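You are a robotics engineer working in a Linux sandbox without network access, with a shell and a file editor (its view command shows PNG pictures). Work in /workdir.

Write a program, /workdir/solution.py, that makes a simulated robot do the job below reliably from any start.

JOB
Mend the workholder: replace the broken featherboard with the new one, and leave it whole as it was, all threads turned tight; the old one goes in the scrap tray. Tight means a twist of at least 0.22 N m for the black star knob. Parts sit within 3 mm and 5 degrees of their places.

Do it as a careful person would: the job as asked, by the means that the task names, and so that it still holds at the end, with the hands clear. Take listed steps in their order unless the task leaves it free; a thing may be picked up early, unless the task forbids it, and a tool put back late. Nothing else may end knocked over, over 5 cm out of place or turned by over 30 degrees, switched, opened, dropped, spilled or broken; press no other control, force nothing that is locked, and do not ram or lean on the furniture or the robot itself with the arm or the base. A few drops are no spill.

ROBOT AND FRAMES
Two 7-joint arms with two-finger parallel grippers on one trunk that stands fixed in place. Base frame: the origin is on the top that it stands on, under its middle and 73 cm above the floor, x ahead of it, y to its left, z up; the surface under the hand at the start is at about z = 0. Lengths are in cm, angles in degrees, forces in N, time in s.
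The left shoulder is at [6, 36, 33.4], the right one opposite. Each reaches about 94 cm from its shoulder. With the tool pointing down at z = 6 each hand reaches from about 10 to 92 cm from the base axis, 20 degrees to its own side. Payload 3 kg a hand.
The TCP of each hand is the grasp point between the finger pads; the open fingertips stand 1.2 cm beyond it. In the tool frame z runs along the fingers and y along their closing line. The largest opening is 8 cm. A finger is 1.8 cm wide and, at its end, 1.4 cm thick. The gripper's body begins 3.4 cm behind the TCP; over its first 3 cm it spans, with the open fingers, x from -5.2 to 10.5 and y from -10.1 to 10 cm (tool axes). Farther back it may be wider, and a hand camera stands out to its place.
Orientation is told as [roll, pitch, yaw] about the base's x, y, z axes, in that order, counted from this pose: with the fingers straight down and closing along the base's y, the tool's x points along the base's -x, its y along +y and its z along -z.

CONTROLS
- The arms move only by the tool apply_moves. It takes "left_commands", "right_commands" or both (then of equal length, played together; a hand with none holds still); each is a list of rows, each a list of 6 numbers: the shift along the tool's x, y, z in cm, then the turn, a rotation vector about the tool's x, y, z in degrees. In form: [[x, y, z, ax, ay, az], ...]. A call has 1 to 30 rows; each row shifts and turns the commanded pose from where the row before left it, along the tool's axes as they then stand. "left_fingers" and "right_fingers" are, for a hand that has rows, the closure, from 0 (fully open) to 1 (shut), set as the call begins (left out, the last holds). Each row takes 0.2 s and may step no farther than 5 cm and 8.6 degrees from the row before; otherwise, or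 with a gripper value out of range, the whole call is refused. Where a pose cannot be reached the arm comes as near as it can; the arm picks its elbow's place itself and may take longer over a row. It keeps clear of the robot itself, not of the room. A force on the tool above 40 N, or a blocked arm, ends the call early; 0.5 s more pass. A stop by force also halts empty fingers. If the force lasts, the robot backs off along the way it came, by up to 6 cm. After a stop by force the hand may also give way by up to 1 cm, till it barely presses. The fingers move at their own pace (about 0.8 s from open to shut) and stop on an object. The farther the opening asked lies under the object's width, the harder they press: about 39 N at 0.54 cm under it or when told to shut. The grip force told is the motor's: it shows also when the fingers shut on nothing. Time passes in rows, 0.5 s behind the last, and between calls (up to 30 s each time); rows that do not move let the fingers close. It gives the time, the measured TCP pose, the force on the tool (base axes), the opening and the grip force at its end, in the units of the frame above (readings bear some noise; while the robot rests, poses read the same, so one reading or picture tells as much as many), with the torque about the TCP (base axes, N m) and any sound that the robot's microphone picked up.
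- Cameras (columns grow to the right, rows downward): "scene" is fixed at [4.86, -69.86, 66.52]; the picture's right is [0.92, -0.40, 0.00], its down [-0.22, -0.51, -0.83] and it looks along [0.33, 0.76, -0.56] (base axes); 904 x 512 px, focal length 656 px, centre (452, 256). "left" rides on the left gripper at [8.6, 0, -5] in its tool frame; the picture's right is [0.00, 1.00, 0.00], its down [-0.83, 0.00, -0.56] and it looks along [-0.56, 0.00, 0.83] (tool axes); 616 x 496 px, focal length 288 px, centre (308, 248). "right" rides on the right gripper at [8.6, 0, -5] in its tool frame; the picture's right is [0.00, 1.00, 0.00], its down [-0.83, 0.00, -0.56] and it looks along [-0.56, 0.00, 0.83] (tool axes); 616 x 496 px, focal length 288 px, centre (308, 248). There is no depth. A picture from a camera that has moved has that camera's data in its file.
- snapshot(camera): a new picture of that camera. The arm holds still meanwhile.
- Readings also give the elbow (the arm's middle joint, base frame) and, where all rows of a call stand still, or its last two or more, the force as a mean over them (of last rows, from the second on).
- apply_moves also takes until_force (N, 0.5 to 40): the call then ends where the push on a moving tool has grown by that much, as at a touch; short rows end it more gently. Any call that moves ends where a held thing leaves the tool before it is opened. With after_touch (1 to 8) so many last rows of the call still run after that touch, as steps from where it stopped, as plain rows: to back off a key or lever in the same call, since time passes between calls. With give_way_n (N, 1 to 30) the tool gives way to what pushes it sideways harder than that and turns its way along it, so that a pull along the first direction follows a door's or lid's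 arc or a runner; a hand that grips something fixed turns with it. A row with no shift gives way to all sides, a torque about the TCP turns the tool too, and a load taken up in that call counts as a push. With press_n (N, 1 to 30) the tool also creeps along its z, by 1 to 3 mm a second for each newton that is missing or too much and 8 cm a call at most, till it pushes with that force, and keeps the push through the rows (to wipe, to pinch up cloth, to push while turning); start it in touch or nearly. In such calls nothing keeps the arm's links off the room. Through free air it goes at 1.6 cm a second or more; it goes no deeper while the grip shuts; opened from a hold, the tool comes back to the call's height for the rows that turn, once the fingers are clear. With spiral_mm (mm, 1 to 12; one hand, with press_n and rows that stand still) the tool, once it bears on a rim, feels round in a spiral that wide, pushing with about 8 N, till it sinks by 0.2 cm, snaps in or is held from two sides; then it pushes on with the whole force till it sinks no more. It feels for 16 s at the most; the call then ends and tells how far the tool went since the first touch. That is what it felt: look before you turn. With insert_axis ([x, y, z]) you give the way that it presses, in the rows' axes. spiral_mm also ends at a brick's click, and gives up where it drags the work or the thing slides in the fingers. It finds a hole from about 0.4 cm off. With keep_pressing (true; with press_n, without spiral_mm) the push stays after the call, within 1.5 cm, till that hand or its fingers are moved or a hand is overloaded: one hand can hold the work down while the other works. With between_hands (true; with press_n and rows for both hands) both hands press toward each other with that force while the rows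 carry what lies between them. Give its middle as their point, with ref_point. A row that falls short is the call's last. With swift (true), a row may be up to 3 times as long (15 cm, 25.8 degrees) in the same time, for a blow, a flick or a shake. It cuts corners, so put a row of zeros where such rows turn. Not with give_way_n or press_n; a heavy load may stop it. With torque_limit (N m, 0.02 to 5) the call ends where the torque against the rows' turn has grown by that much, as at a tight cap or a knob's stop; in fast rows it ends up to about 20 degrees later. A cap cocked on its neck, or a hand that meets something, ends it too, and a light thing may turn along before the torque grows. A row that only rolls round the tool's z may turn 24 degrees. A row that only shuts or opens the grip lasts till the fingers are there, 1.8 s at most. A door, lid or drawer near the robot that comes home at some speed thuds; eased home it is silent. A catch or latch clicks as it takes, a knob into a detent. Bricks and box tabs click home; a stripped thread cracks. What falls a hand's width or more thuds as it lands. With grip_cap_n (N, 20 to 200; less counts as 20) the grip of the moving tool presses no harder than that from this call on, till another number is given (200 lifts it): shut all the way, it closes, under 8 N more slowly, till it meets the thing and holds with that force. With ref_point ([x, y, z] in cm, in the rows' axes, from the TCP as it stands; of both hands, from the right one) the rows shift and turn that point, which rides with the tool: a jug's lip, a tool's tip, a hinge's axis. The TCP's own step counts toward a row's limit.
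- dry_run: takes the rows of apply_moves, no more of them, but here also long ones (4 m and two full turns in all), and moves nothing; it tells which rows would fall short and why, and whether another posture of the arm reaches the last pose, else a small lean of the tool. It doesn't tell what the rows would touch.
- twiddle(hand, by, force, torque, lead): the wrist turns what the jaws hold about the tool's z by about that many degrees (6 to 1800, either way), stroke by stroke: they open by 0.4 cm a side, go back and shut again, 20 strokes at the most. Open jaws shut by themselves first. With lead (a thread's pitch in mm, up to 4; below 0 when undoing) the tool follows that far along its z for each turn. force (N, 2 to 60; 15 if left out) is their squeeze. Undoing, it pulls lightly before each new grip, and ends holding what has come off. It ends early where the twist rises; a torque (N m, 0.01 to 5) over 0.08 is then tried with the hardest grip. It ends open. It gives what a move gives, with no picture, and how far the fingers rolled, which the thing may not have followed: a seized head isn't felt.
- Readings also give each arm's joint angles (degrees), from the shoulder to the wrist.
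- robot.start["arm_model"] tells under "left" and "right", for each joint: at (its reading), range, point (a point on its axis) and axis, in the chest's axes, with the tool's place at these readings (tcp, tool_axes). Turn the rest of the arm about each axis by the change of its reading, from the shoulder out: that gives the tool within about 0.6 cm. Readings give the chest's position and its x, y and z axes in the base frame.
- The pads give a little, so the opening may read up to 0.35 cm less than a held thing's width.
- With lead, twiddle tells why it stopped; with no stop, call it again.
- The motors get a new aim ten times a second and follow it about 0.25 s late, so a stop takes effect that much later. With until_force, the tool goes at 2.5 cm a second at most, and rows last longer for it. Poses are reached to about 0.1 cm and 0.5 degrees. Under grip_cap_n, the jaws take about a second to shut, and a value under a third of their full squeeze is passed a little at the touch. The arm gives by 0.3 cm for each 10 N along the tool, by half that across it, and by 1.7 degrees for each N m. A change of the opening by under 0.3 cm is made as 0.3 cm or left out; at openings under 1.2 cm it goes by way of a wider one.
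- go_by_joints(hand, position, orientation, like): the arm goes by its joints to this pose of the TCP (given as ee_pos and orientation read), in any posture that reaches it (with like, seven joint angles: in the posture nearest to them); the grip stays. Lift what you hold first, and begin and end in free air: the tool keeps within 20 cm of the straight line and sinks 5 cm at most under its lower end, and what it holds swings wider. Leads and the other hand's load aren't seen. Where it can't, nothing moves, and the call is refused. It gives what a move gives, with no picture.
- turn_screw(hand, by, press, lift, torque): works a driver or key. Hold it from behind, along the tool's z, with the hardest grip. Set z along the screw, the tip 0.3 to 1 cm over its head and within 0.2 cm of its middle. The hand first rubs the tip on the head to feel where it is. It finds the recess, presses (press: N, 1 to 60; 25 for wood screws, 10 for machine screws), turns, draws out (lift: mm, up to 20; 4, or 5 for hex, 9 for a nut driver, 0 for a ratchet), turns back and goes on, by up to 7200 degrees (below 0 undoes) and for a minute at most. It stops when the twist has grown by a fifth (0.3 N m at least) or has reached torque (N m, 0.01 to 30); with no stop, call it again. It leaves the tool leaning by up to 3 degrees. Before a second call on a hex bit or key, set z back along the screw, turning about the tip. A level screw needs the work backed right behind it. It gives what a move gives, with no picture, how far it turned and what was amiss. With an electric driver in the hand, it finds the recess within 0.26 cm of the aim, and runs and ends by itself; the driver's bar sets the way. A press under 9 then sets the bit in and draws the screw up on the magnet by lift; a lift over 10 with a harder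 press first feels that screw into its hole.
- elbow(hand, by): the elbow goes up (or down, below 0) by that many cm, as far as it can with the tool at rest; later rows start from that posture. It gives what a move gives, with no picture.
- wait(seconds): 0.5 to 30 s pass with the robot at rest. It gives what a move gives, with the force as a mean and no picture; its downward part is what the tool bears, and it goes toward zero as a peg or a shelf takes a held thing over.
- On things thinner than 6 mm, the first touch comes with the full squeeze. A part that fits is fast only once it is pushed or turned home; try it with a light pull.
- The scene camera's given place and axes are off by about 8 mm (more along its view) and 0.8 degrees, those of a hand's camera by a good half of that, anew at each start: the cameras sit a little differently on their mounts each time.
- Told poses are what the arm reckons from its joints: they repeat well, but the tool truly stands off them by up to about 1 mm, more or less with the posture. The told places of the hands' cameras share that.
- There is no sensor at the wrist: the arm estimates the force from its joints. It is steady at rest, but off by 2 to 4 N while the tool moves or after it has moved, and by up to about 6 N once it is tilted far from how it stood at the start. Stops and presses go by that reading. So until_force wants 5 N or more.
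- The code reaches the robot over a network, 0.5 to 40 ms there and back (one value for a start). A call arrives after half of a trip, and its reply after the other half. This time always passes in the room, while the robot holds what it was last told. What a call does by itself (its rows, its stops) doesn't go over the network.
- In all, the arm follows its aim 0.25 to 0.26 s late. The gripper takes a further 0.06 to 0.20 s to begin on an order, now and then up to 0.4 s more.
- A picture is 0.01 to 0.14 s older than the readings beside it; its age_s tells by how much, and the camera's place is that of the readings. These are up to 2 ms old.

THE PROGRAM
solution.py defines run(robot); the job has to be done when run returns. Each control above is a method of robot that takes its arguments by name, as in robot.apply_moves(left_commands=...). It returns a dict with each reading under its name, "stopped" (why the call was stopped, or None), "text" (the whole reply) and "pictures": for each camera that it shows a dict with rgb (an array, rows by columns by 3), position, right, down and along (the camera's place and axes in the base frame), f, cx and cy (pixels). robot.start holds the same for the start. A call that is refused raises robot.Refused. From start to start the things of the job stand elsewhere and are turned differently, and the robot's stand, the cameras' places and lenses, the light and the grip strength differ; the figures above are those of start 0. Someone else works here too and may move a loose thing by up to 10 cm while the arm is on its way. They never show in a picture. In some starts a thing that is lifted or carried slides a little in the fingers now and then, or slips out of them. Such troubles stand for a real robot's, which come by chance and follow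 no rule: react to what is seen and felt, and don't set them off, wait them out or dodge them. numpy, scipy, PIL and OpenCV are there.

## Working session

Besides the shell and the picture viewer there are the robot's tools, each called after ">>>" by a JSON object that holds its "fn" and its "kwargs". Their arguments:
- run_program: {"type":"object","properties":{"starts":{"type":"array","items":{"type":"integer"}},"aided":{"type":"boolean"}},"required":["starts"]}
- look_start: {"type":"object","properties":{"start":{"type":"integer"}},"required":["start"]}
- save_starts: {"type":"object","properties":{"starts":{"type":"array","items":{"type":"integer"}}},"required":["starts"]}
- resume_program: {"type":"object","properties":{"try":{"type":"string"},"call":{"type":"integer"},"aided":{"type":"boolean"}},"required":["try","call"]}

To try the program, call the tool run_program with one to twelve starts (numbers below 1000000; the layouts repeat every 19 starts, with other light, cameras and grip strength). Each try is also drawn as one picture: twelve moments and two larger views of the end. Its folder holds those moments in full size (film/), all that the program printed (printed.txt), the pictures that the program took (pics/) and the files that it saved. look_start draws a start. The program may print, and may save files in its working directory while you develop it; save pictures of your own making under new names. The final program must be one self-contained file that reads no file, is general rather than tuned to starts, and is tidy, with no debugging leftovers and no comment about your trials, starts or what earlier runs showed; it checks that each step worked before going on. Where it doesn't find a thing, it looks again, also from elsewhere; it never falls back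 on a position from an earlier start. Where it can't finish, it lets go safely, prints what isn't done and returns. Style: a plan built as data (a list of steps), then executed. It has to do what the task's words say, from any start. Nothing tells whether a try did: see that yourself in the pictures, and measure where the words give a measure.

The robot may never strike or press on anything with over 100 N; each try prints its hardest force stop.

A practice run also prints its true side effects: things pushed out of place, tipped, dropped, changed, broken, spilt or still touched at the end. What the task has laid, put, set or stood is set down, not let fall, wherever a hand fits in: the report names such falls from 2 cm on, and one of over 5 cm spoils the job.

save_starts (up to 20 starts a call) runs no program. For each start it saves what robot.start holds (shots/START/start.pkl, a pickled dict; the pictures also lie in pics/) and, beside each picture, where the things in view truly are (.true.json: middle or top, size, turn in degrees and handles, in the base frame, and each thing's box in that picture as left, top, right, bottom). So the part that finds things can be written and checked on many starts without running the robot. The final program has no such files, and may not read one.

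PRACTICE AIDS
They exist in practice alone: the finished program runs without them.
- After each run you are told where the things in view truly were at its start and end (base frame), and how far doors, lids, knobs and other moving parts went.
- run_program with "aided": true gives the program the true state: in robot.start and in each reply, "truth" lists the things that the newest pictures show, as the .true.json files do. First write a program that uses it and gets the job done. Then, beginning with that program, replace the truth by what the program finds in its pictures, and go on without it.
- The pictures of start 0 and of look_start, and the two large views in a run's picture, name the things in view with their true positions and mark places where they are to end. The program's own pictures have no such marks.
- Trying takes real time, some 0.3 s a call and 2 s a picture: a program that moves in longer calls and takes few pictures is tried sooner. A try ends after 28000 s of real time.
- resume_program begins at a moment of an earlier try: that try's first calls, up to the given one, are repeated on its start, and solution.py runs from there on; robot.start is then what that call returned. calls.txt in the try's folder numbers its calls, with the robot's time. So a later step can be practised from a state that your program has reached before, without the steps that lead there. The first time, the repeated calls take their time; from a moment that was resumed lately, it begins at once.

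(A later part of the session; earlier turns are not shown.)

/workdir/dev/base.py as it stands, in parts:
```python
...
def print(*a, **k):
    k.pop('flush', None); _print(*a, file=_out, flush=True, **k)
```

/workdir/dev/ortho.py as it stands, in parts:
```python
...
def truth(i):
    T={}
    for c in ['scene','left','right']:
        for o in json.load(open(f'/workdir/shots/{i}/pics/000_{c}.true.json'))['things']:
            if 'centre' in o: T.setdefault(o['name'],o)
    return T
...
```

View /workdir/m.png

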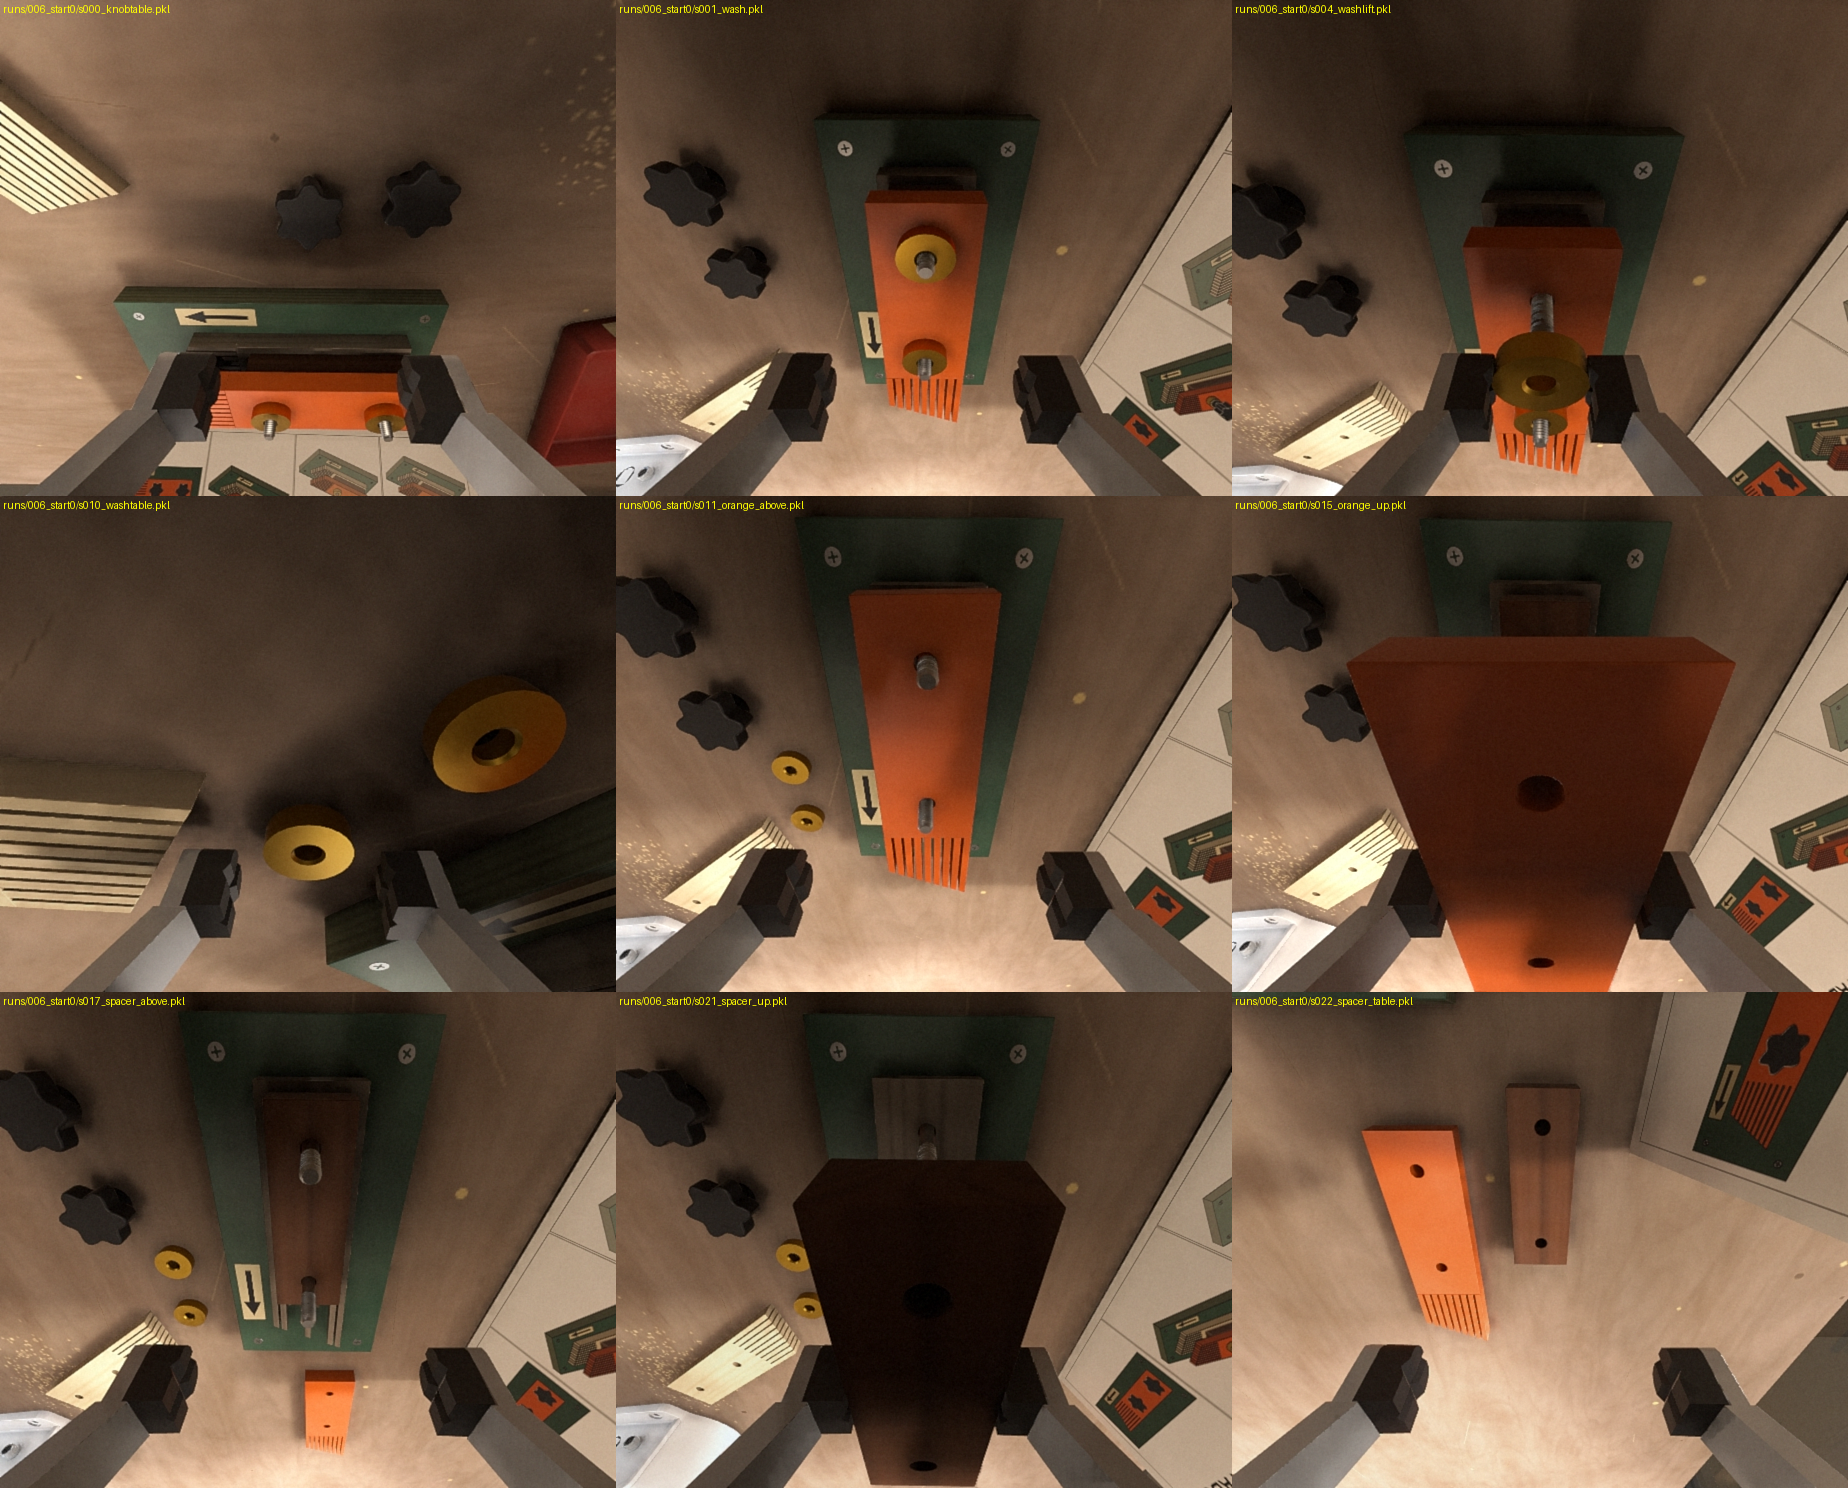

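```bash
cd /workdir && grep -v '^   X' runs/009_start17/log.txt | grep ' q \[' | sed -E 's/^(.{14}).* t ([0-9.]+) (\[[^]]*\]) (\[[^]]*\]).* q (\[[^]]*\]).*/\1 \2 \3 \4 \5/' | awk 'NR<=14 || (NR>38 && NR<56) || (NR>84 && NR<112)'; python3 - <<'E'
import pickle,numpy as np
s=pickle.load(open('/workdir/shots/0/start.pkl','rb'))
for h in ('left','right'):
    m=s['arm_model'][h]
    print(h, m if not isinstance(m,dict) else {k:v for k,v in m.items()})
print([k for k in s])
print({k:v for k,v in s['pictures']['left'].items() if k!='rgb'})
E
```

```text
go [40.5  9.5  3.6 [40.47, 9.5, 16.0] [-0.1, 0.3, -100.1] [25.7, -1.1, 12.0, 149.5, 0.0, 31.7, -62.5]
go [40.5  9.5  7.3 [40.51, 9.52, 15.97] [0.3, 0.0, 149.6] [26.7, -1.1, 10.9, 149.7, 0.9, 31.3, -173.6]
go [40.5  9.5  8.6 [40.49, 9.49, 9.6] [0.3, 0.0, 149.8] [26.6, 9.6, 10.1, 149.7, -3.9, 21.0, -169.9]
apply_moves {' 10.0 [40.45, 9.43, 9.61] [0.3, 0.0, 149.7] [26.6, 9.6, 10.2, 149.7, -3.9, 20.9, -170.0]
apply_moves {} 12.5 [40.52, 9.43, 9.67] [0.2, -0.1, 30.2] [60.8, 10.1, -21.3, 149.4, 9.6, 21.6, 61.0]
apply_moves {' 13.8 [40.52, 9.43, 9.66] [0.2, -0.1, 30.4] [60.8, 10.1, -21.4, 149.4, 9.6, 21.6, 61.2]
apply_moves {} 16.3 [40.42, 9.52, 9.71] [-0.2, 0.0, 149.5] [20.8, 9.5, 15.5, 149.8, -7.6, 21.2, -167.4]
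apply_moves {' 17.8 [40.39, 9.43, 9.71] [-0.1, 0.0, 150.0] [20.9, 9.5, 15.5, 149.7, -7.4, 21.2, -166.9]
apply_moves {} 20.4 [40.57, 9.44, 9.8] [-0.2, -0.1, 30.0] [58.0, 9.7, -18.9, 149.6, 8.7, 21.2, 61.3]
apply_moves {' 21.3 [40.49, 9.51, 9.82] [-0.2, -0.1, 30.1] [58.0, 9.6, -18.9, 149.8, 8.6, 21.1, 61.4]
apply_moves {} 23.8 [40.49, 9.51, 9.77] [-0.1, -0.1, 149.6] [23.5, 9.4, 13.0, 149.6, -5.9, 21.4, -168.6]
apply_moves {' 25.4 [40.43, 9.42, 9.76] [0.0, -0.1, 149.6] [23.6, 9.4, 13.0, 149.6, -5.8, 21.4, -168.5]
apply_moves {} 27.9 [40.54, 9.44, 9.84] [-0.1, -0.2, 30.1] [56.6, 9.5, -17.6, 149.6, 7.5, 21.3, 62.3]
apply_moves {' 28.8 [40.42, 9.46, 9.94] [-0.1, -0.2, 30.1] [56.7, 9.2, -17.7, 149.8, 7.3, 21.4, 62.5]
apply_moves {} 76.3 [40.46, 9.5, 10.47] [0.2, -0.1, 149.6] [24.7, 8.0, 12.0, 149.8, -3.8, 22.4, -170.3]
apply_moves {' 78.0 [40.42, 9.44, 10.48] [0.3, -0.1, 149.8] [24.8, 8.0, 12.1, 149.8, -3.7, 22.4, -170.0]
apply_moves {} 80.5 [40.5, 9.45, 10.62] [0.0, 0.0, 30.1] [53.9, 8.0, -15.3, 149.7, 5.5, 22.7, 63.7]
go [40.5  9.5  82.0 [40.47, 9.5, 12.69] [0.1, 0.1, 29.8] [54.0, 4.3, -16.0, 149.9, 2.8, 26.0, 65.3]
go [40.5  9.5  86.1 [40.44, 9.49, 12.69] [0.0, 0.1, -90.1] [43.9, 4.2, -6.2, 150.0, 0.8, 26.0, -53.0]
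go [30 22 13] t 89.4 [30.05, 22.0, 13.13] [0.0, 0.1, -90.0] F [0.0, -1.6, -1.5] M [-0.07, 0.14, 0.02] w 3.73 g 43.9 q [-16.0, -34.6, 64.4, 173.7, 56.6, 37.7, -96.4] stop None
go [30.  22.   90.9 [29.95, 22.01, 4.2] [-0.1, 0.0, -89.9] [-57.8, -32.2, 113.6, 165.6, 89.4, 29.3, -119.8]
go [30.  22.   93.2 [29.96, 21.99, 2.33] [-0.1, 0.1, -90.0] [-62.7, -36.7, 119.9, 163.3, 95.9, 31.4, -124.0]
grip 5.40 t 94.1 [29.96, 22.0, 2.33] [-0.1, 0.1, -90.0] F [1.2, 0.0, 1.3] M [0.12, 0.04, 0.04] w 5.43 g 0.1 q [-62.7, -36.7, 120.0, 163.3, 95.9, 31.4, -124.0] stop None
go [30 22 14] t 95.6 [30.01, 22.02, 13.99] [-0.1, 0.1, -89.9] F [1.6, -1.1, -0.9] M [0.15, 0.27, -0.02] w 5.43 g 0.0 q [-19.4, -43.6, 69.0, 172.8, 62.3, 46.6, -100.0] stop None
go [40.5  1.5  97.7 [40.45, 1.46, 15.98] [-0.2, 0.0, -100.1] [-54.6, -36.7, 100.7, 135.8, 50.8, 49.5, -90.1]
go [40.5  1.5  101.4 [40.49, 1.53, 16.02] [-0.1, 0.0, 149.7] [-67.1, -16.4, 113.8, 138.7, 25.1, 37.3, -183.1]
go [40.5  1.5  102.7 [40.45, 1.44, 9.56] [-0.1, -0.1, 149.9] [-80.0, -26.0, 129.3, 137.2, 39.7, 32.0, -192.9]
apply_moves {' 104.3 [40.42, 1.39, 9.58] [0.0, -0.1, 149.9] [-80.0, -26.0, 129.4, 137.2, 39.7, 32.0, -192.9]
apply_moves {} 106.8 [40.43, 1.39, 9.65] [-0.1, 0.0, 29.8] [-58.5, -53.2, 106.8, 133.7, 70.5, 54.4, 29.6]
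apply_moves {' 108.2 [40.44, 1.39, 9.65] [-0.1, 0.0, 29.7] [-58.5, -53.2, 106.9, 133.6, 70.4, 54.4, 29.5]
apply_moves {} 110.8 [40.47, 1.47, 9.67] [-0.1, -0.2, 149.6] [-84.1, -23.6, 133.1, 137.7, 35.0, 30.6, -190.0]
apply_moves {} 168.6 [40.51, 1.43, 10.45] [-0.2, -0.2, 29.7] [-57.3, -54.0, 105.0, 133.8, 70.5, 55.8, 29.5]
apply_moves {' 169.5 [40.41, 1.47, 10.53] [0.0, 0.0, 29.7] [-57.1, -53.9, 104.8, 133.9, 70.3, 56.1, 29.6]
apply_moves {} 172.0 [40.42, 1.51, 10.45] [0.1, -0.1, 149.0] [-82.4, -22.6, 131.1, 138.1, 34.1, 31.2, -190.1]
apply_moves {' 173.4 [40.38, 1.43, 10.55] [0.2, 0.0, 149.8] [-82.1, -22.5, 130.9, 138.1, 34.3, 31.3, -189.3]
apply_moves {} 175.9 [40.45, 1.45, 10.61] [-0.2, -0.1, 29.9] [-56.8, -54.5, 104.4, 133.9, 70.8, 56.6, 29.6]
go [40.5  1.5  177.4 [40.43, 1.51, 12.62] [0.0, -0.1, 29.8] [-54.8, -53.4, 101.2, 134.3, 68.0, 58.1, 30.7]
go [40.5  1.5  181.5 [40.44, 1.52, 12.63] [-0.2, -0.1, -89.9] [-61.8, -34.8, 109.9, 136.2, 51.5, 43.5, -80.3]
go [29 14 13] t 183.2 [29.0, 14.03, 13.09] [-0.2, -0.1, -90.4] F [2.1, -1.5, -0.1] M [0.22, 0.26, -0.05] w 3.73 g 43.7 q [-16.9, -33.3, 75.2, 166.3, 57.9, 39.0, -86.0] stop None
go [29.  14.   184.3 [29.04, 14.02, 4.19] [0.1, 0.0, -90.4] [-58.1, -27.6, 121.3, 160.1, 79.5, 23.7, -102.5]
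go [29.  14.   186.6 [28.95, 14.04, 2.4] [0.1, 0.0, -90.4] [-62.1, -31.9, 126.7, 158.0, 86.5, 25.1, -107.4]
grip 5.40 t 187.5 [28.95, 14.04, 2.39] [0.1, 0.0, -90.4] F [0.6, -1.3, 0.4] M [0.07, 0.06, 0.13] w 5.43 g 0.0 q [-62.1, -31.9, 126.7, 158.0, 86.5, 25.1, -107.4] stop None
go [29 14 14] t 188.8 [29.03, 14.03, 13.96] [0.1, 0.0, -90.3] F [1.6, -1.4, -0.3] M [-0.02, 0.22, 0.18] w 5.43 g 0.1 q [-14.9, -35.6, 72.9, 166.4, 57.3, 41.3, -85.5] stop None
go [40.5  9.5  190.3 [40.48, 9.52, 13.96] [-0.1, 0.1, -90.4] [-55.1, -26.5, 98.0, 146.8, 45.2, 38.6, -84.9]
go [40.5  9.5  192.2 [40.42, 9.51, 7.84] [0.1, 0.0, -90.3] [-72.5, -30.6, 118.8, 144.9, 56.7, 32.2, -92.4]
grip 0.00 t 193.2 [40.43, 9.51, 7.91] [0.0, 0.0, -90.4] F [0.6, -1.1, 3.3] M [-0.01, 0.23, 0.06] w 2.69 g 44.1 q [-72.4, -30.5, 118.6, 145.0, 56.5, 32.3, -92.3] stop None
go [40.5  9.5  195.1 [40.44, 9.5, 10.93] [0.1, 0.0, -90.3] [-64.6, -27.3, 109.3, 146.4, 49.9, 34.5, -87.8]
go [28  5 11] t 196.6 [27.95, 5.11, 10.98] [0.1, 0.0, -90.3] F [2.0, -1.3, 0.9] M [0.01, 0.21, -0.02] w 2.69 g 44.0 q [-31.7, -24.3, 96.7, 156.3, 51.6, 31.2, -71.8] stop None
go [28.   5.   197.7 [27.93, 5.0, 2.78] [0.0, -0.1, -90.3] [-61.5, -32.0, 131.0, 150.0, 73.0, 24.7, -87.5]
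go [28.   5.   198.9 [27.88, 5.0, 2.42] [0.1, 0.0, -90.3] [-62.0, -32.7, 131.8, 149.7, 74.1, 24.6, -88.2]
grip 4.20 t 200.2 [27.89, 5.0, 2.43] [0.2, 0.0, -90.3] F [0.9, -1.0, 0.1] M [-0.06, 0.11, 0.06] w 4.19 g 0.0 q [-61.9, -32.7, 131.8, 149.7, 74.2, 24.5, -88.2] stop None
go [28  5 14] t 201.5 [27.96, 5.07, 14.03] [0.0, -0.2, -90.2] F [0.9, -2.3, 0.2] M [0.23, 0.06, -0.04] w 4.19 g 0.2 q [-18.9, -24.6, 81.8, 157.1, 45.5, 35.4, -67.6] stop None
go [40.5  1.5  203.0 [40.44, 1.51, 14.0] [-0.3, -0.1, -90.2] [-64.2, -26.3, 111.8, 137.4, 40.5, 39.8, -73.6]
go [40.5  1.5  204.9 [40.41, 1.47, 7.88] [-0.2, -0.1, -90.2] [-75.3, -33.3, 125.6, 135.6, 51.7, 35.0, -80.9]
grip 0.00 t 206.0 [40.4, 1.47, 7.88] [-0.2, -0.2, -90.2] F [0.9, -1.0, 1.4] M [0.03, 0.28, -0.01] w 2.69 g 43.7 q [-75.3, -33.3, 125.6, 135.6, 51.7, 34.9, -80.9] stop None
go [40.5  1.5  207.9 [40.35, 1.46, 10.97] [-0.1, -0.1, -90.2] [-69.9, -29.6, 119.0, 136.9, 46.2, 37.1, -77.3]
go [28 -3 11] t 209.6 [27.88, -2.95, 11.03] [-0.2, -0.2, -90.2] F [1.7, -0.3, 0.1] M [-0.03, 0.17, -0.05] w 2.69 g 44.6 q [-47.3, -24.4, 113.9, 144.8, 44.5, 32.9, -61.0] stop None
go [28.  -3.   210.7 [27.91, -2.93, 2.76] [-0.2, -0.2, -90.2] [-64.6, -35.4, 135.0, 139.8, 62.9, 27.6, -74.0]
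left {'at': [6.01, -9.92, 4.15, 128.09, 0.82, 61.83, 9.72], 'range': [[-164.0, 164.0], [-99.0, 99.0], [-164.0, 164.0], [6.0, 174.0], [-164.0, 164.0], [-33.0, 179.0], [-209.0, 119.0]], 'point': [[6.0, 36.0, 0.0], [6.0, 36.0, 0.0], [0.59, 36.57, 31.13], [8.59, 35.13, 32.55], [45.77, 28.64, 21.68], [45.77, 28.64, 21.68], [54.44, 27.16, 10.97]], 'axis': [[0.0, 0.0, -1.0], [0.1047, 0.9945, 0.0], [0.1713, -0.018, -0.9851], [0.1753, 0.9844, 0.0125], [-0.8687, 0.1487, 0.4724], [0.1687, 0.9857, -0.0001], [0.0004, 0.0, 1.0]], 'slides': [False, False, False, False, False, False, False], 'tcp': [54.43, 27.16, 0.97], 'tool_axes': [[-1.0, -0.0002, 0.0004], [-0.0002, 1.0, 0.0], [-0.0004, 0.0, -1.0]]}
right {'at': [6.14, 7.44, 4.79, 107.94, -0.67, 64.69, 11.12], 'range': [[-164.0, 164.0], [-99.0, 99.0], [-164.0, 164.0], [6.0, 174.0], [-164.0, 164.0], [-33.0, 179.0], [-209.0, 119.0]], 'point': [[6.0, -36.0, 0.0], [6.0, -36.0, 0.0], [10.07, -35.56, 31.34], [18.1, -34.01, 30.27], [55.63, -26.69, 21.29], [55.63, -26.69, 21.29], [64.25, -24.98, 10.59]], 'axis': [[0.0, 0.0, 1.0], [-0.1069, 0.9943, 0.0], [0.1287, 0.0138, 0.9916], [-0.1889, 0.9819, 0.0108], [0.8866, 0.1753, -0.4281], [-0.1938, 0.981, 0.0003], [-0.0007, 0.0002, -1.0]], 'slides': [False, False, False, False, False, False, False], 'tcp': [64.25, -24.98, 0.59], 'tool_axes': [[-1.0, -0.001, 0.0007], [-0.001, 1.0, 0.0002], [-0.0007, 0.0002, -1.0]]}
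['stopped', 'text', 'clock', 'left_ee_pos', 'left_orientation', 'left_wrist_force', 'left_moment', 'left_grip_width', 'left_gripper_force', 'left_joint angles', 'left_elbow', 'right_ee_pos', 'right_orientation', 'right_wrist_force', 'right_moment', 'right_grip_width', 'right_gripper_force', 'right_joint angles', 'right_elbow', 'chest position', 'chest axes', 'pictures', 'arm_model']
{'position': array([45.71, 27.16, 39.44]), 'right': array([-1.3e-03,  1.0e+00, -5.0e-04]), 'down': array([0.8284, 0.0014, 0.5602]), 'along': array([ 5.602e-01,  3.000e-04, -8.284e-01]), 'f': 287.5, 'cx': 308.0, 'cy': 248.0, 'age_s': 0.043}
```

```bash
cd /workdir && cat > dev/rect.py <<'E'
import pickle, numpy as np, cv2, sys
def rect(pic, c, yaw, z, ur, vr, S):
    a=np.radians(yaw); ex=np.array([np.cos(a),np.sin(a)]); ey=np.array([-ex[1],ex[0]])
    U,V=np.meshgrid(np.arange(ur[0],ur[1],1/S),np.arange(vr[1],vr[0],-1/S))
    P=np.dstack([c[0]+U*ex[0]+V*ey[0],c[1]+U*ex[1]+V*ey[1],0*U+z])
    d=P-pic['position']; zz=d@pic['along']
    x=(pic['f']*(d@pic['right'])/zz+pic['cx']).astype('f4'); y=(pic['f']*(d@pic['down'])/zz+pic['cy']).astype('f4')
    im=cv2.remap(pic['rgb'],x,y,cv2.INTER_CUBIC)
    im=(255*(im/255.)**0.6).astype('u1')
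    for g in range(int(np.ceil(ur[0])),int(ur[1])+1):
        X=int(round((g-ur[0])*S)); cv2.line(im,(X,0),(X,6 if g%2 else 12),(255,255,0)); 
        if g%2==0: cv2.putText(im,str(g),(X-6,24),0,.35,(255,255,0))
    for g in range(int(np.ceil(vr[0])),int(vr[1])+1):
        Y=int(round((vr[1]-g)*S)); cv2.line(im,(0,Y),(6 if g%2 else 12,Y),(255,255,0))
        if g%2==0: cv2.putText(im,str(g),(14,Y+4),0,.35,(255,255,0))
    return im
if __name__=='__main__':
    ims=[]
    for f,z in (('s004',1.8),('s008',1.8),('s004',6.6),('s008',6.6)):
        import glob
        p=pickle.load(open(glob.glob(f'runs/007_start0/{f}*')[0],'rb'))['pic']
        ims.append(rect(p,(40.5,5.5),-90,z,(-13,17),(-9,9),30))
    cv2.imwrite('m.png',np.vstack([np.hstack(ims[:2]),np.hstack(ims[2:])])[...,::-1])
E
python3 dev/rect.py
```

```text
(no output)
```

View /workdir/m.png

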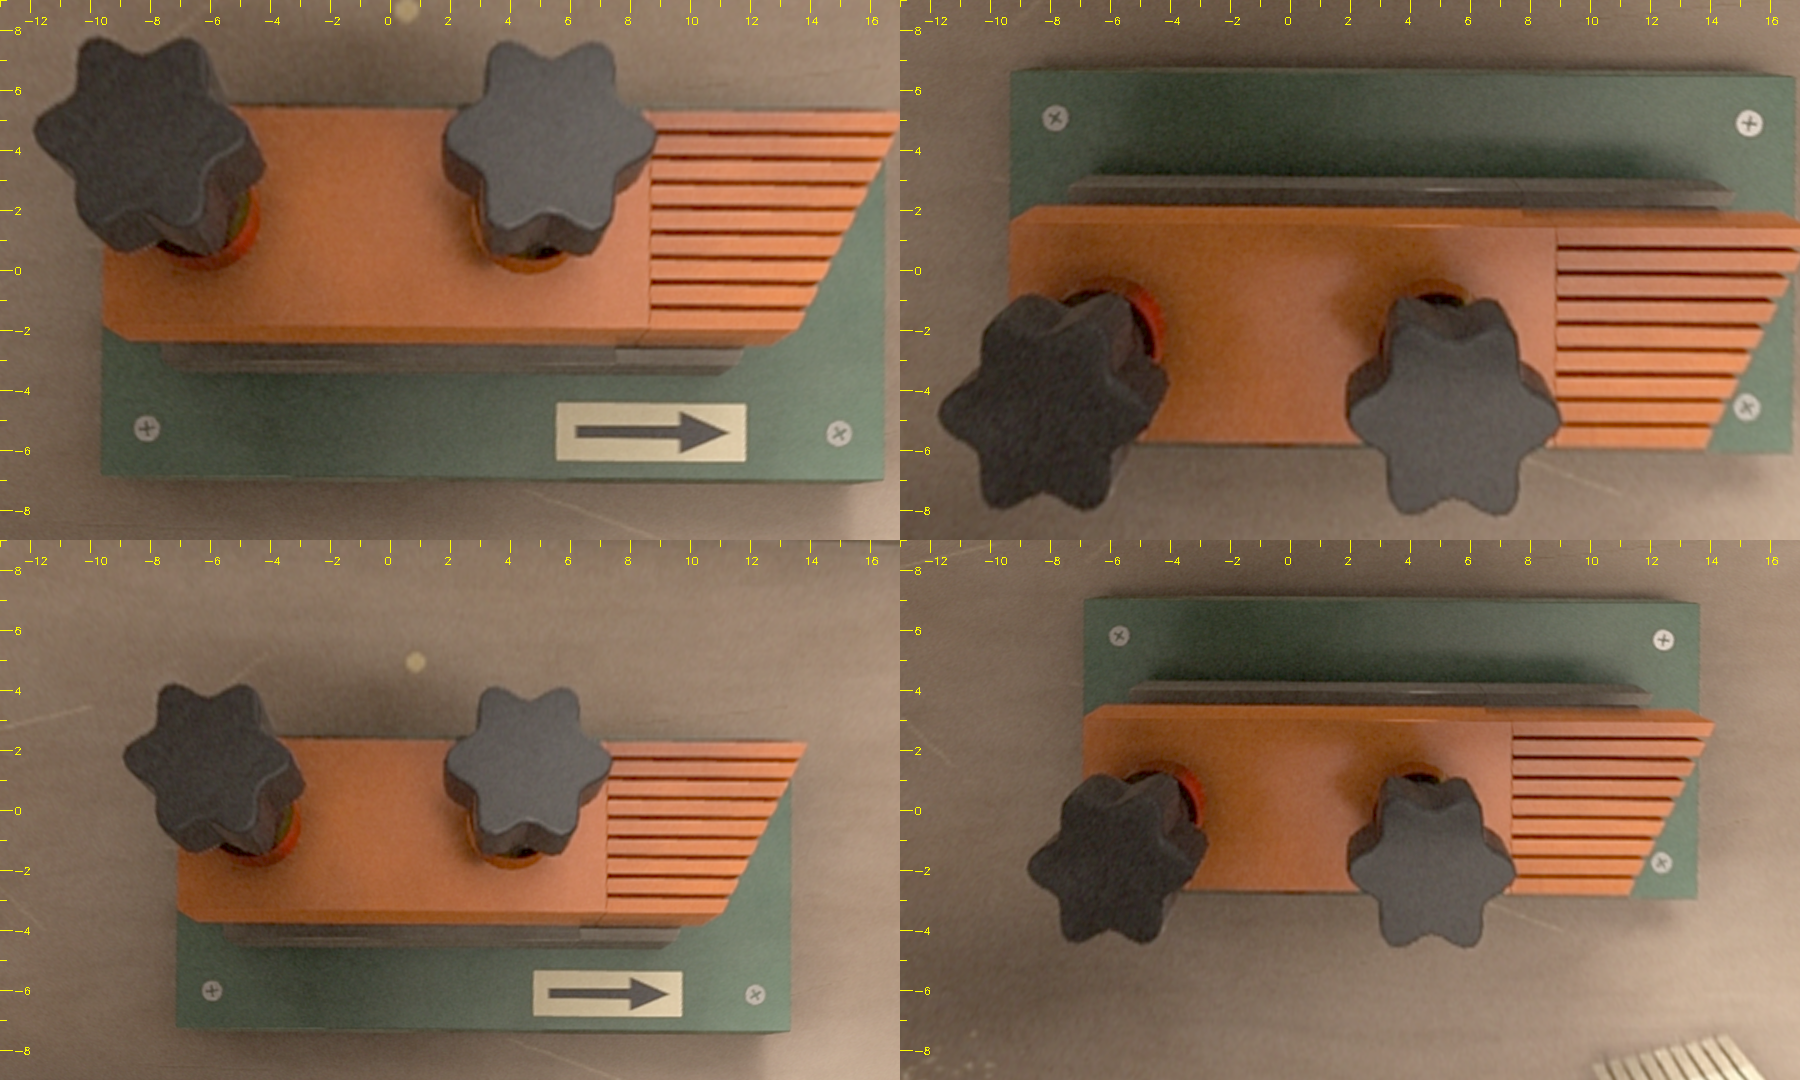

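```bash
mkdir -p /workdir/dev/src && cd /workdir && cat > dev/bundle.py <<'E'
"""dev only: measure model dimensions by a joint fit over many starts"""
import pickle, glob, json, sys, numpy as np, cv2
from scipy.spatial.transform import Rotation as Rot
from scipy.optimize import least_squares
from scipy.ndimage import map_coordinates
sys.path.insert(0,'dev')
from ortho import truth
DIM=dict(x0=-9.0,x1=16.0,hw=6.5,sx0=-7.6,sx1=14.5,sy=4.9,sr=0.42,lx0=5.4,lx1=11.4,ly0=-6.1,ly1=-4.2,bw=2.7,b0=-6.5,bs=10.6,bl=13.3,ka=1.87,kb=0.25,kc=0.0,kz=10.1,pz=1.8)
def seg(a,b,n):
    a=np.array(a,float);b=np.array(b,float); t=(np.arange(n)+.5)/n
    return a+t[:,None]*(b-a), np.tile((b-a)/np.linalg.norm(b-a),(n,1))
def circ(c,r,n):
    t=np.arange(n)*2*np.pi/n
    return np.c_[c[0]+r*np.cos(t),c[1]+r*np.sin(t),0*t+c[2]], np.c_[-np.sin(t),np.cos(t),0*t]
def model(D):
    g=type('D',(),D); L=[];tag=[]
    def add(t,x): L.append(x); tag.extend([t]*len(x[0]))
    z=g.pz
    q=[(g.x0,-g.hw,z),(g.x1,-g.hw,z),(g.x1,g.hw,z),(g.x0,g.hw,z)]
    for i in range(4): add('plate',seg(q[i],q[(i+1)%4],(40,20)[i%2]))
    q=[(g.lx0,g.ly0,z),(g.lx1,g.ly0,z),(g.lx1,g.ly1,z),(g.lx0,g.ly1,z)]
    for i in range(4): add('label',seg(q[i],q[(i+1)%4],(14,5)[i%2]))
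    for x in (g.sx0,g.sx1):
        for y in (-g.sy,g.sy): add('screw',circ((x,y,z),g.sr,10))
    q=[(g.b0,-g.bw,6.6),(g.bs,-g.bw,6.6),(g.bl,g.bw,6.6),(g.b0,g.bw,6.6)]
    for i in range(4): add('orange',seg(q[i],q[(i+1)%4],(40,16)[i%2]))
    t=np.arange(60)*2*np.pi/60
    r=g.ka+g.kb*np.cos(6*t)+g.kc*np.cos(12*t); dr=-6*g.kb*np.sin(6*t)-12*g.kc*np.sin(12*t)
    for x in (-4,4):
        T=np.c_[dr*np.cos(t)-r*np.sin(t),dr*np.sin(t)+r*np.cos(t),0*t]
        add('knob',(np.c_[x+r*np.cos(t),r*np.sin(t),0*t+g.kz],T/np.linalg.norm(T,axis=1)[:,None]))
    return np.vstack([l[0] for l in L]),np.vstack([l[1] for l in L]),np.array(tag)
def hit(P,C,lo,hi):
    d=C-P
    with np.errstate(all='ignore'):
        t0=(np.array(lo)-P)/d; t1=(np.array(hi)-P)/d
    a=np.minimum(t0,t1).max(1); b=np.maximum(t0,t1).min(1)
    return (b>np.maximum(a,0.004))&(a<1)
def proj(pic,m,W):
    R=np.c_[pic['right'],pic['down'],pic['along']]
    Xc=(W-pic['position'])@R
    Xc=(Xc-m[:3])@Rot.from_rotvec(m[3:6],degrees=True).as_matrix()
    u=Xc[:,:2]/Xc[:,2:]
    u=u*(1+m[7]*(u**2).sum(1))[:,None]
    return u*pic['f']*(1+m[6])+[pic['cx']+m[8],pic['cy']+m[9]]
def world(o,P):
    return P@Rot.from_euler('z',o[2],degrees=True).as_matrix().T+[o[0],o[1],0]
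def match(pic,m,o,D,rng):
    P,T,tag=model(D); W=world(o,P); p=proj(pic,m,W); t=proj(pic,m,world(o,P+0.01*T))-p; t/=np.linalg.norm(t,axis=1)[:,None]; n=np.c_[-t[:,1],t[:,0]]
    C=(pic['position']-[o[0],o[1],0])@Rot.from_euler('z',o[2],degrees=True).as_matrix()
    occ=np.zeros(len(P),bool)
    low=P[:,2]<2
    occ|=low&(hit(P,C,(-6.8,-3,5),(13.5,3,6.8))|hit(P,C,(-6.8,-3,2),(13.5,3,3.4)))
    for x in (-4,4): occ|=(P[:,2]<7)&(hit(P,C,(x-2.3,-2.2,8.6),(x+2.3,2.2,10.2))|hit(P,C,(x-1.4,-1.4,6.6),(x+1.4,1.4,8.8)))
    ok=~occ&(p[:,0]>10)&(p[:,0]<606)&(p[:,1]>10)&(p[:,1]<335)
    s=np.arange(-rng-1,rng+1.01,.5)
    Q=p[:,None]+s[None,:,None]*n[:,None]
    im=pic['blur']
    pr=0
    for k in (-1,0,1): pr=pr+np.stack([map_coordinates(im[...,c],[Q[...,1]+k*t[:,1:],Q[...,0]+k*t[:,:1]],order=1,mode='nearest') for c in range(3)],-1)/3
    g=np.linalg.norm(pr[:,2:]-pr[:,:-2],axis=2); s=s[1:-1]
    w=g*np.exp(-.5*(s/(rng*.6))**2)
    peak=np.zeros_like(g,bool); peak[:,1:-1]=(g[:,1:-1]>=g[:,2:])&(g[:,1:-1]>=g[:,:-2])
    j=np.argmax(w*peak,1).clip(1,len(s)-2); i=np.arange(len(j))
    a,b,c=g[i,j-1],g[i,j],g[i,j+1]
    off=s[j]+.5*np.clip(.5*(a-c)/np.minimum(a-2*b+c,-1e-6),-1,1)
    ok&=peak[i,j]&(b>5)
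    return ok,p+off[:,None]*n,n,tag,b
def load(st):
    pics=[pickle.load(open(f,'rb'))['pic'] for f in sorted(glob.glob(f'runs/007_start{st}/s00[3-8]*.pkl'))]
    for p in pics: p['blur']=cv2.GaussianBlur(p['rgb'].astype('f4'),(0,0),.7)
    o=truth(st)['walnut spacer']
    return pics,np.array([o['centre'][0],o['centre'][1],o['yaw']],float)
def resid(pics,M,m,o,D):
    P=model(D)[0]; W=world(o,P)
    return np.concatenate([((proj(p,m,W[k[0]])-k[1][k[0]])*k[2][k[0]]).sum(1) for p,k in zip(pics,M)])
if __name__=='__main__':
    sts=[0,1,2,3,4,5,6,8,9,11]; data=[load(s) for s in sts]; D=dict(DIM)
    ms=[np.zeros(10) for s in sts]; os_=[d[1].copy() for d in data]
    free=[k for k in D if k not in ('b0','bw','pz')]
    SIG=np.array([.6,.6,.6,.6,.6,.6,float(sys.argv[1]),float(sys.argv[2]),float(sys.argv[3]),float(sys.argv[3])])
    for it,rng in enumerate((14,12,9,6,4,3,3,2,2,2,2)):
        MM=[]
        for k,(pics,o0) in enumerate(data):
            M=[match(p,ms[k],os_[k],D,rng) for p in pics]; MM.append(M)
            f=lambda x:np.r_[resid(pics,M,x[:10],x[10:],D),x[:10]/SIG*.5]
            x=least_squares(f,np.r_[ms[k],os_[k]],loss='cauchy',f_scale=max(.5,rng/5),x_scale='jac',max_nfev=15).x; ms[k]=x[:10]; os_[k]=x[10:]
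        if it>=3:
            def f(x):
                E=dict(D); E.update(zip(free,x)); return np.concatenate([resid(d[0],M,m,o,E) for d,M,m,o in zip(data,MM,ms,os_)])
            r=least_squares(f,[D[k] for k in free],loss='cauchy',f_scale=.5,max_nfev=6); D.update(zip(free,r.x))
            print(it,'mad',np.median(abs(r.fun)).round(3))
    print({k:round(float(v),3) for k,v in D.items()})
    np.set_printoptions(precision=3,suppress=True,linewidth=200)
    for s,m,o,d in zip(sts,ms,os_,data): print(s,m,o-d[1],d[0][0]['f'])
    pickle.dump((D,dict(zip(sts,ms))),open('dev/bundle.pkl','wb'))
    ims=[]
    for p,M in list(zip(data[0][0],MM[0]))[1::2]:
        im=cv2.resize(p['rgb'],None,fx=2,fy=2,interpolation=cv2.INTER_CUBIC)[:720]
        for q in proj(p,ms[0],world(os_[0],model(D)[0]))[M[0]]: cv2.circle(im,tuple(np.round((q+.5)*2-.5).astype(int)),1,(0,255,255),-1)
        ims.append(im[:,150:1100])
    cv2.imwrite('m.png',np.hstack(ims[:2])[...,::-1])
E
time python3 dev/bundle.py 0.03 0.05 2
```

```text
3 mad 1.121
4 mad 0.767
5 mad 0.599
6 mad 0.558
7 mad 0.471
8 mad 0.451
9 mad 0.394
10 mad 0.341
{'x0': -9.068, 'x1': 16.116, 'hw': 6.038, 'sx0': -7.565, 'sx1': 14.646, 'sy': 4.548, 'sr': 0.405, 'lx0': 5.532, 'lx1': 11.631, 'ly0': -6.04, 'ly1': -4.331, 'bw': 2.7, 'b0': -6.5, 'bs': 10.745, 'bl': 13.446, 'ka': 1.802, 'kb': 0.28, 'kc': 0.012, 'kz': 10.093, 'pz': 1.8}
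0 [-0.097  0.033  1.348 -0.157 -0.018 -0.367 -0.008 -0.009 -0.644 -0.883] [-0.166  0.031 -0.089] 287.5
1 [ 0.278 -0.336 -0.619  1.195 -0.542 -0.381 -0.009 -0.012 -0.557 -1.82 ] [-0.077  0.104  0.338] 287.5
2 [ 0.36   0.211 -1.036  0.024  0.311  0.033 -0.011  0.002  0.054 -2.906] [-0.001 -0.06   0.138] 287.5
3 [-0.319 -0.074  0.361 -0.04  -0.094  0.126 -0.008 -0.008 -0.815 -2.85 ] [ 0.02  -0.069  0.29 ] 287.5
4 [-0.11   0.4    0.672  0.818  0.145 -0.234 -0.009  0.    -0.248 -6.093] [0.023 0.072 0.364] 287.5
5 [-0.396  0.085  0.084  0.45   0.106 -0.274 -0.007 -0.006 -1.546 -1.82 ] [ 0.045 -0.067  0.292] 287.5
6 [ 0.349  0.149  1.159 -0.194 -0.168  0.588 -0.01  -0.01  -0.859 -0.987] [ 0.078 -0.015  0.035] 287.5
8 [-0.018 -0.166 -0.058  0.897 -0.02   0.385 -0.008 -0.003 -1.396 -3.325] [-0.015 -0.083 -0.081] 287.5
9 [-0.264  0.204  0.848  0.994  0.162  0.329 -0.011 -0.01  -0.207 -3.207] [0.11  0.06  0.098] 287.5
11 [-0.329  0.175  0.383  0.508  0.538  0.491 -0.01  -0.007  1.742 -1.341] [ 0.108  0.034 -0.191] 287.5
real	1m9.620s
user	1m53.490s
sys	0m3.571s
```

View /workdir/m.png

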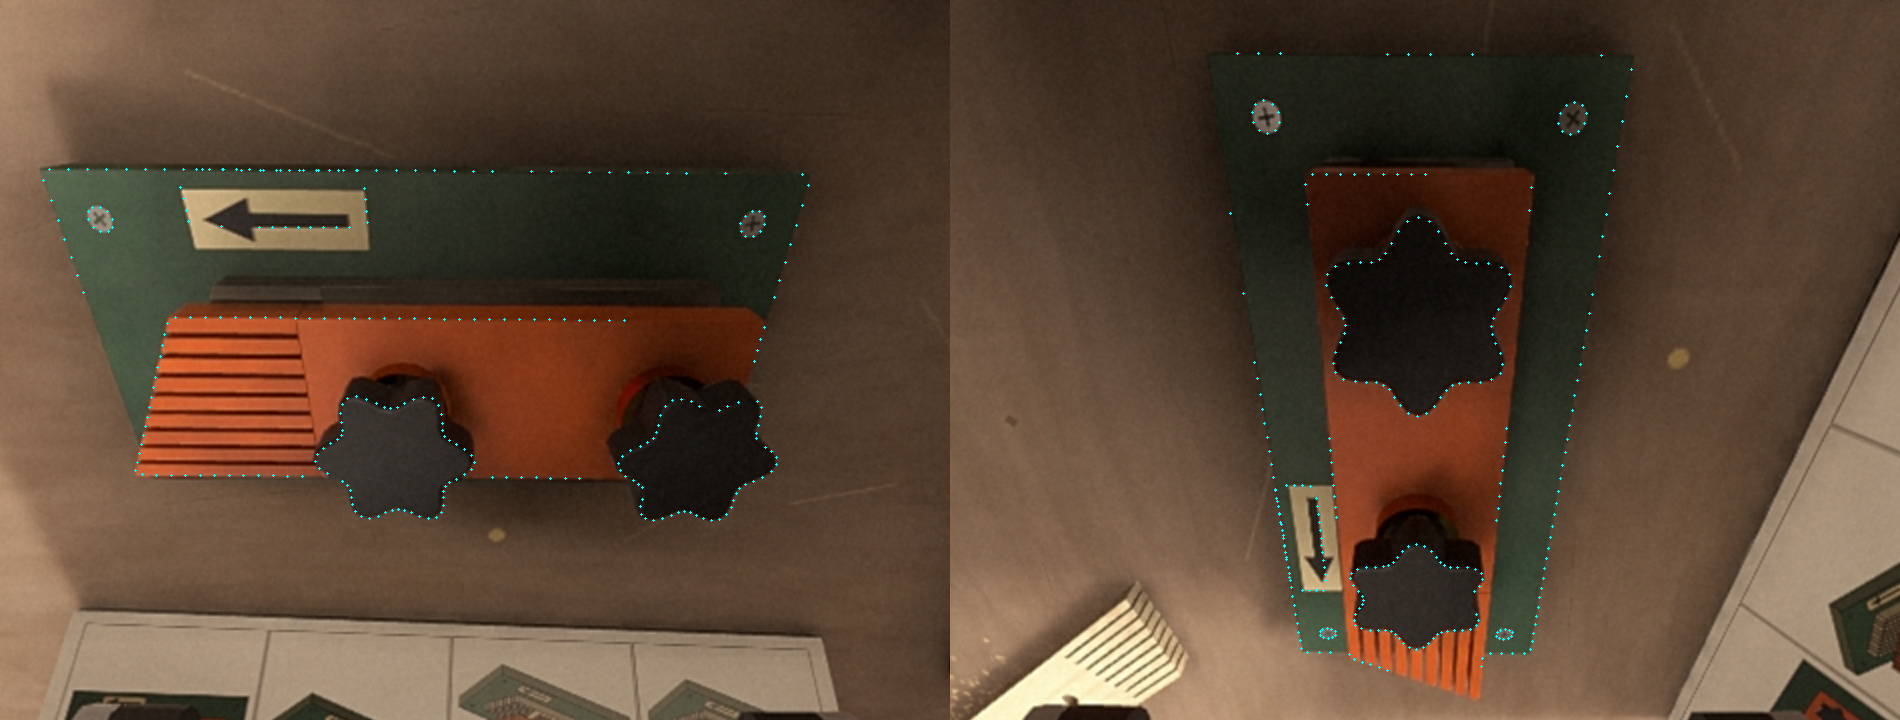

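```bash
cd /workdir && sed -i "s/^DIM=.*/DIM=dict(x0=-9.0,x1=16.0,hw=6.0,sx0=-7.5,sx1=14.5,sy=4.5,sr=0.41,lx0=5.5,lx1=11.5,ly0=-5.4,ly1=-3.6,bw=2.7,b0=-6.5,bs=10.65,bl=13.35,ka=1.8,kb=0.28,kc=0.0,kz=10.1,pz=1.8)/" dev/bundle.py && export OMP_NUM_THREADS=1 OPENBLAS_NUM_THREADS=1 && (python3 dev/bundle.py 0.03 0.05 2 > /tmp/a.txt & python3 dev/bundle.py 0.0001 0.0001 2 > /tmp/b.txt; wait; cat /tmp/a.txt /tmp/b.txt)
```

```text
3 mad 0.358
4 mad 0.321
5 mad 0.308
6 mad 0.309
7 mad 0.296
8 mad 0.297
9 mad 0.296
10 mad 0.297
{'x0': -9.004, 'x1': 15.992, 'hw': 5.977, 'sx0': -7.513, 'sx1': 14.538, 'sy': 4.505, 'sr': 0.401, 'lx0': 5.506, 'lx1': 11.559, 'ly0': -5.426, 'ly1': -3.592, 'bw': 2.7, 'b0': -6.5, 'bs': 10.673, 'bl': 13.364, 'ka': 1.799, 'kb': 0.28, 'kc': 0.012, 'kz': 10.059, 'pz': 1.8}
0 [-0.09   0.031  1.248 -0.102 -0.041 -0.378  0.     0.003 -0.695 -0.896] [-0.157  0.023 -0.097] 287.5
1 [ 0.284 -0.326 -0.732  1.274 -0.517 -0.389 -0.001  0.001 -0.451 -1.893] [-0.066  0.094  0.293] 287.5
2 [ 0.338  0.237 -1.155 -0.117  0.387 -0.073 -0.001  0.006  0.119 -1.541] [ 0.006 -0.073  0.263] 287.5
3 [-0.32  -0.045  0.265 -0.257 -0.017  0.088 -0.    -0.    -0.548 -1.008] [ 0.032 -0.079  0.291] 287.5
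4 [-0.123  0.439  0.615  0.394  0.212 -0.258 -0.003  0.006 -0.047 -2.948] [0.021 0.061 0.375] 287.5
5 [-0.379  0.093 -0.024  0.399  0.153 -0.173  0.002  0.002 -0.976 -1.163] [ 0.061 -0.076  0.142] 287.5
6 [ 0.335  0.162  1.039 -0.087 -0.101  0.453 -0.001  0.002 -0.854 -1.016] [ 0.083 -0.023  0.173] 287.5
8 [-0.044 -0.14  -0.179  0.689  0.156  0.19   0.002  0.002 -0.981 -1.638] [-0.01  -0.098  0.145] 287.5
9 [-0.252  0.243  0.699  0.996 -0.047  0.363 -0.001  0.007 -1.13  -2.341] [ 0.116  0.042 -0.019] 287.5
11 [-0.374  0.238  0.25   0.333  0.604  0.211  0.001 -0.002  1.236  0.658] [0.094 0.013 0.109] 287.5
3 mad 0.359
4 mad 0.322
5 mad 0.308
6 mad 0.31
7 mad 0.298
8 mad 0.299
9 mad 0.299
10 mad 0.298
{'x0': -9.006, 'x1': 15.999, 'hw': 5.978, 'sx0': -7.514, 'sx1': 14.544, 'sy': 4.508, 'sr': 0.401, 'lx0': 5.505, 'lx1': 11.56, 'ly0': -5.427, 'ly1': -3.591, 'bw': 2.7, 'b0': -6.5, 'bs': 10.675, 'bl': 13.368, 'ka': 1.8, 'kb': 0.279, 'kc': 0.012, 'kz': 10.057, 'pz': 1.8}
0 [-0.091  0.028  1.261 -0.192 -0.046 -0.399 -0.     0.    -0.755 -0.477] [-0.158  0.022 -0.079] 287.5
1 [ 0.285 -0.327 -0.744  1.28  -0.523 -0.388 -0.    -0.    -0.46  -1.941] [-0.066  0.096  0.293] 287.5
2 [ 0.335  0.238 -1.155 -0.305  0.397 -0.093 -0.     0.     0.11  -0.544] [ 0.006 -0.074  0.29 ] 287.5
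3 [-0.319 -0.05   0.264 -0.228 -0.014  0.087 -0.    -0.    -0.528 -1.216] [ 0.031 -0.077  0.294] 287.5
4 [-0.119  0.448  0.581  0.208  0.201 -0.285 -0.     0.    -0.085 -1.849] [0.022 0.06  0.406] 287.5
5 [-0.377  0.083  0.015  0.311  0.144 -0.18   0.     0.    -1.001 -0.833] [ 0.061 -0.077  0.147] 287.5
6 [ 0.334  0.16   1.025 -0.109 -0.107  0.432 -0.     0.    -0.933 -0.917] [ 0.083 -0.022  0.196] 287.5
8 [-0.044 -0.148 -0.13   0.618  0.161  0.188  0.     0.    -0.955 -1.376] [-0.01  -0.099  0.148] 287.5
9 [-0.249  0.245  0.7    0.831 -0.053  0.35  -0.     0.    -1.156 -1.46 ] [ 0.116  0.042 -0.006] 287.5
11 [-0.369  0.232  0.255  0.384  0.595  0.226  0.    -0.     1.275  0.299] [0.093 0.012 0.086] 287.5
```

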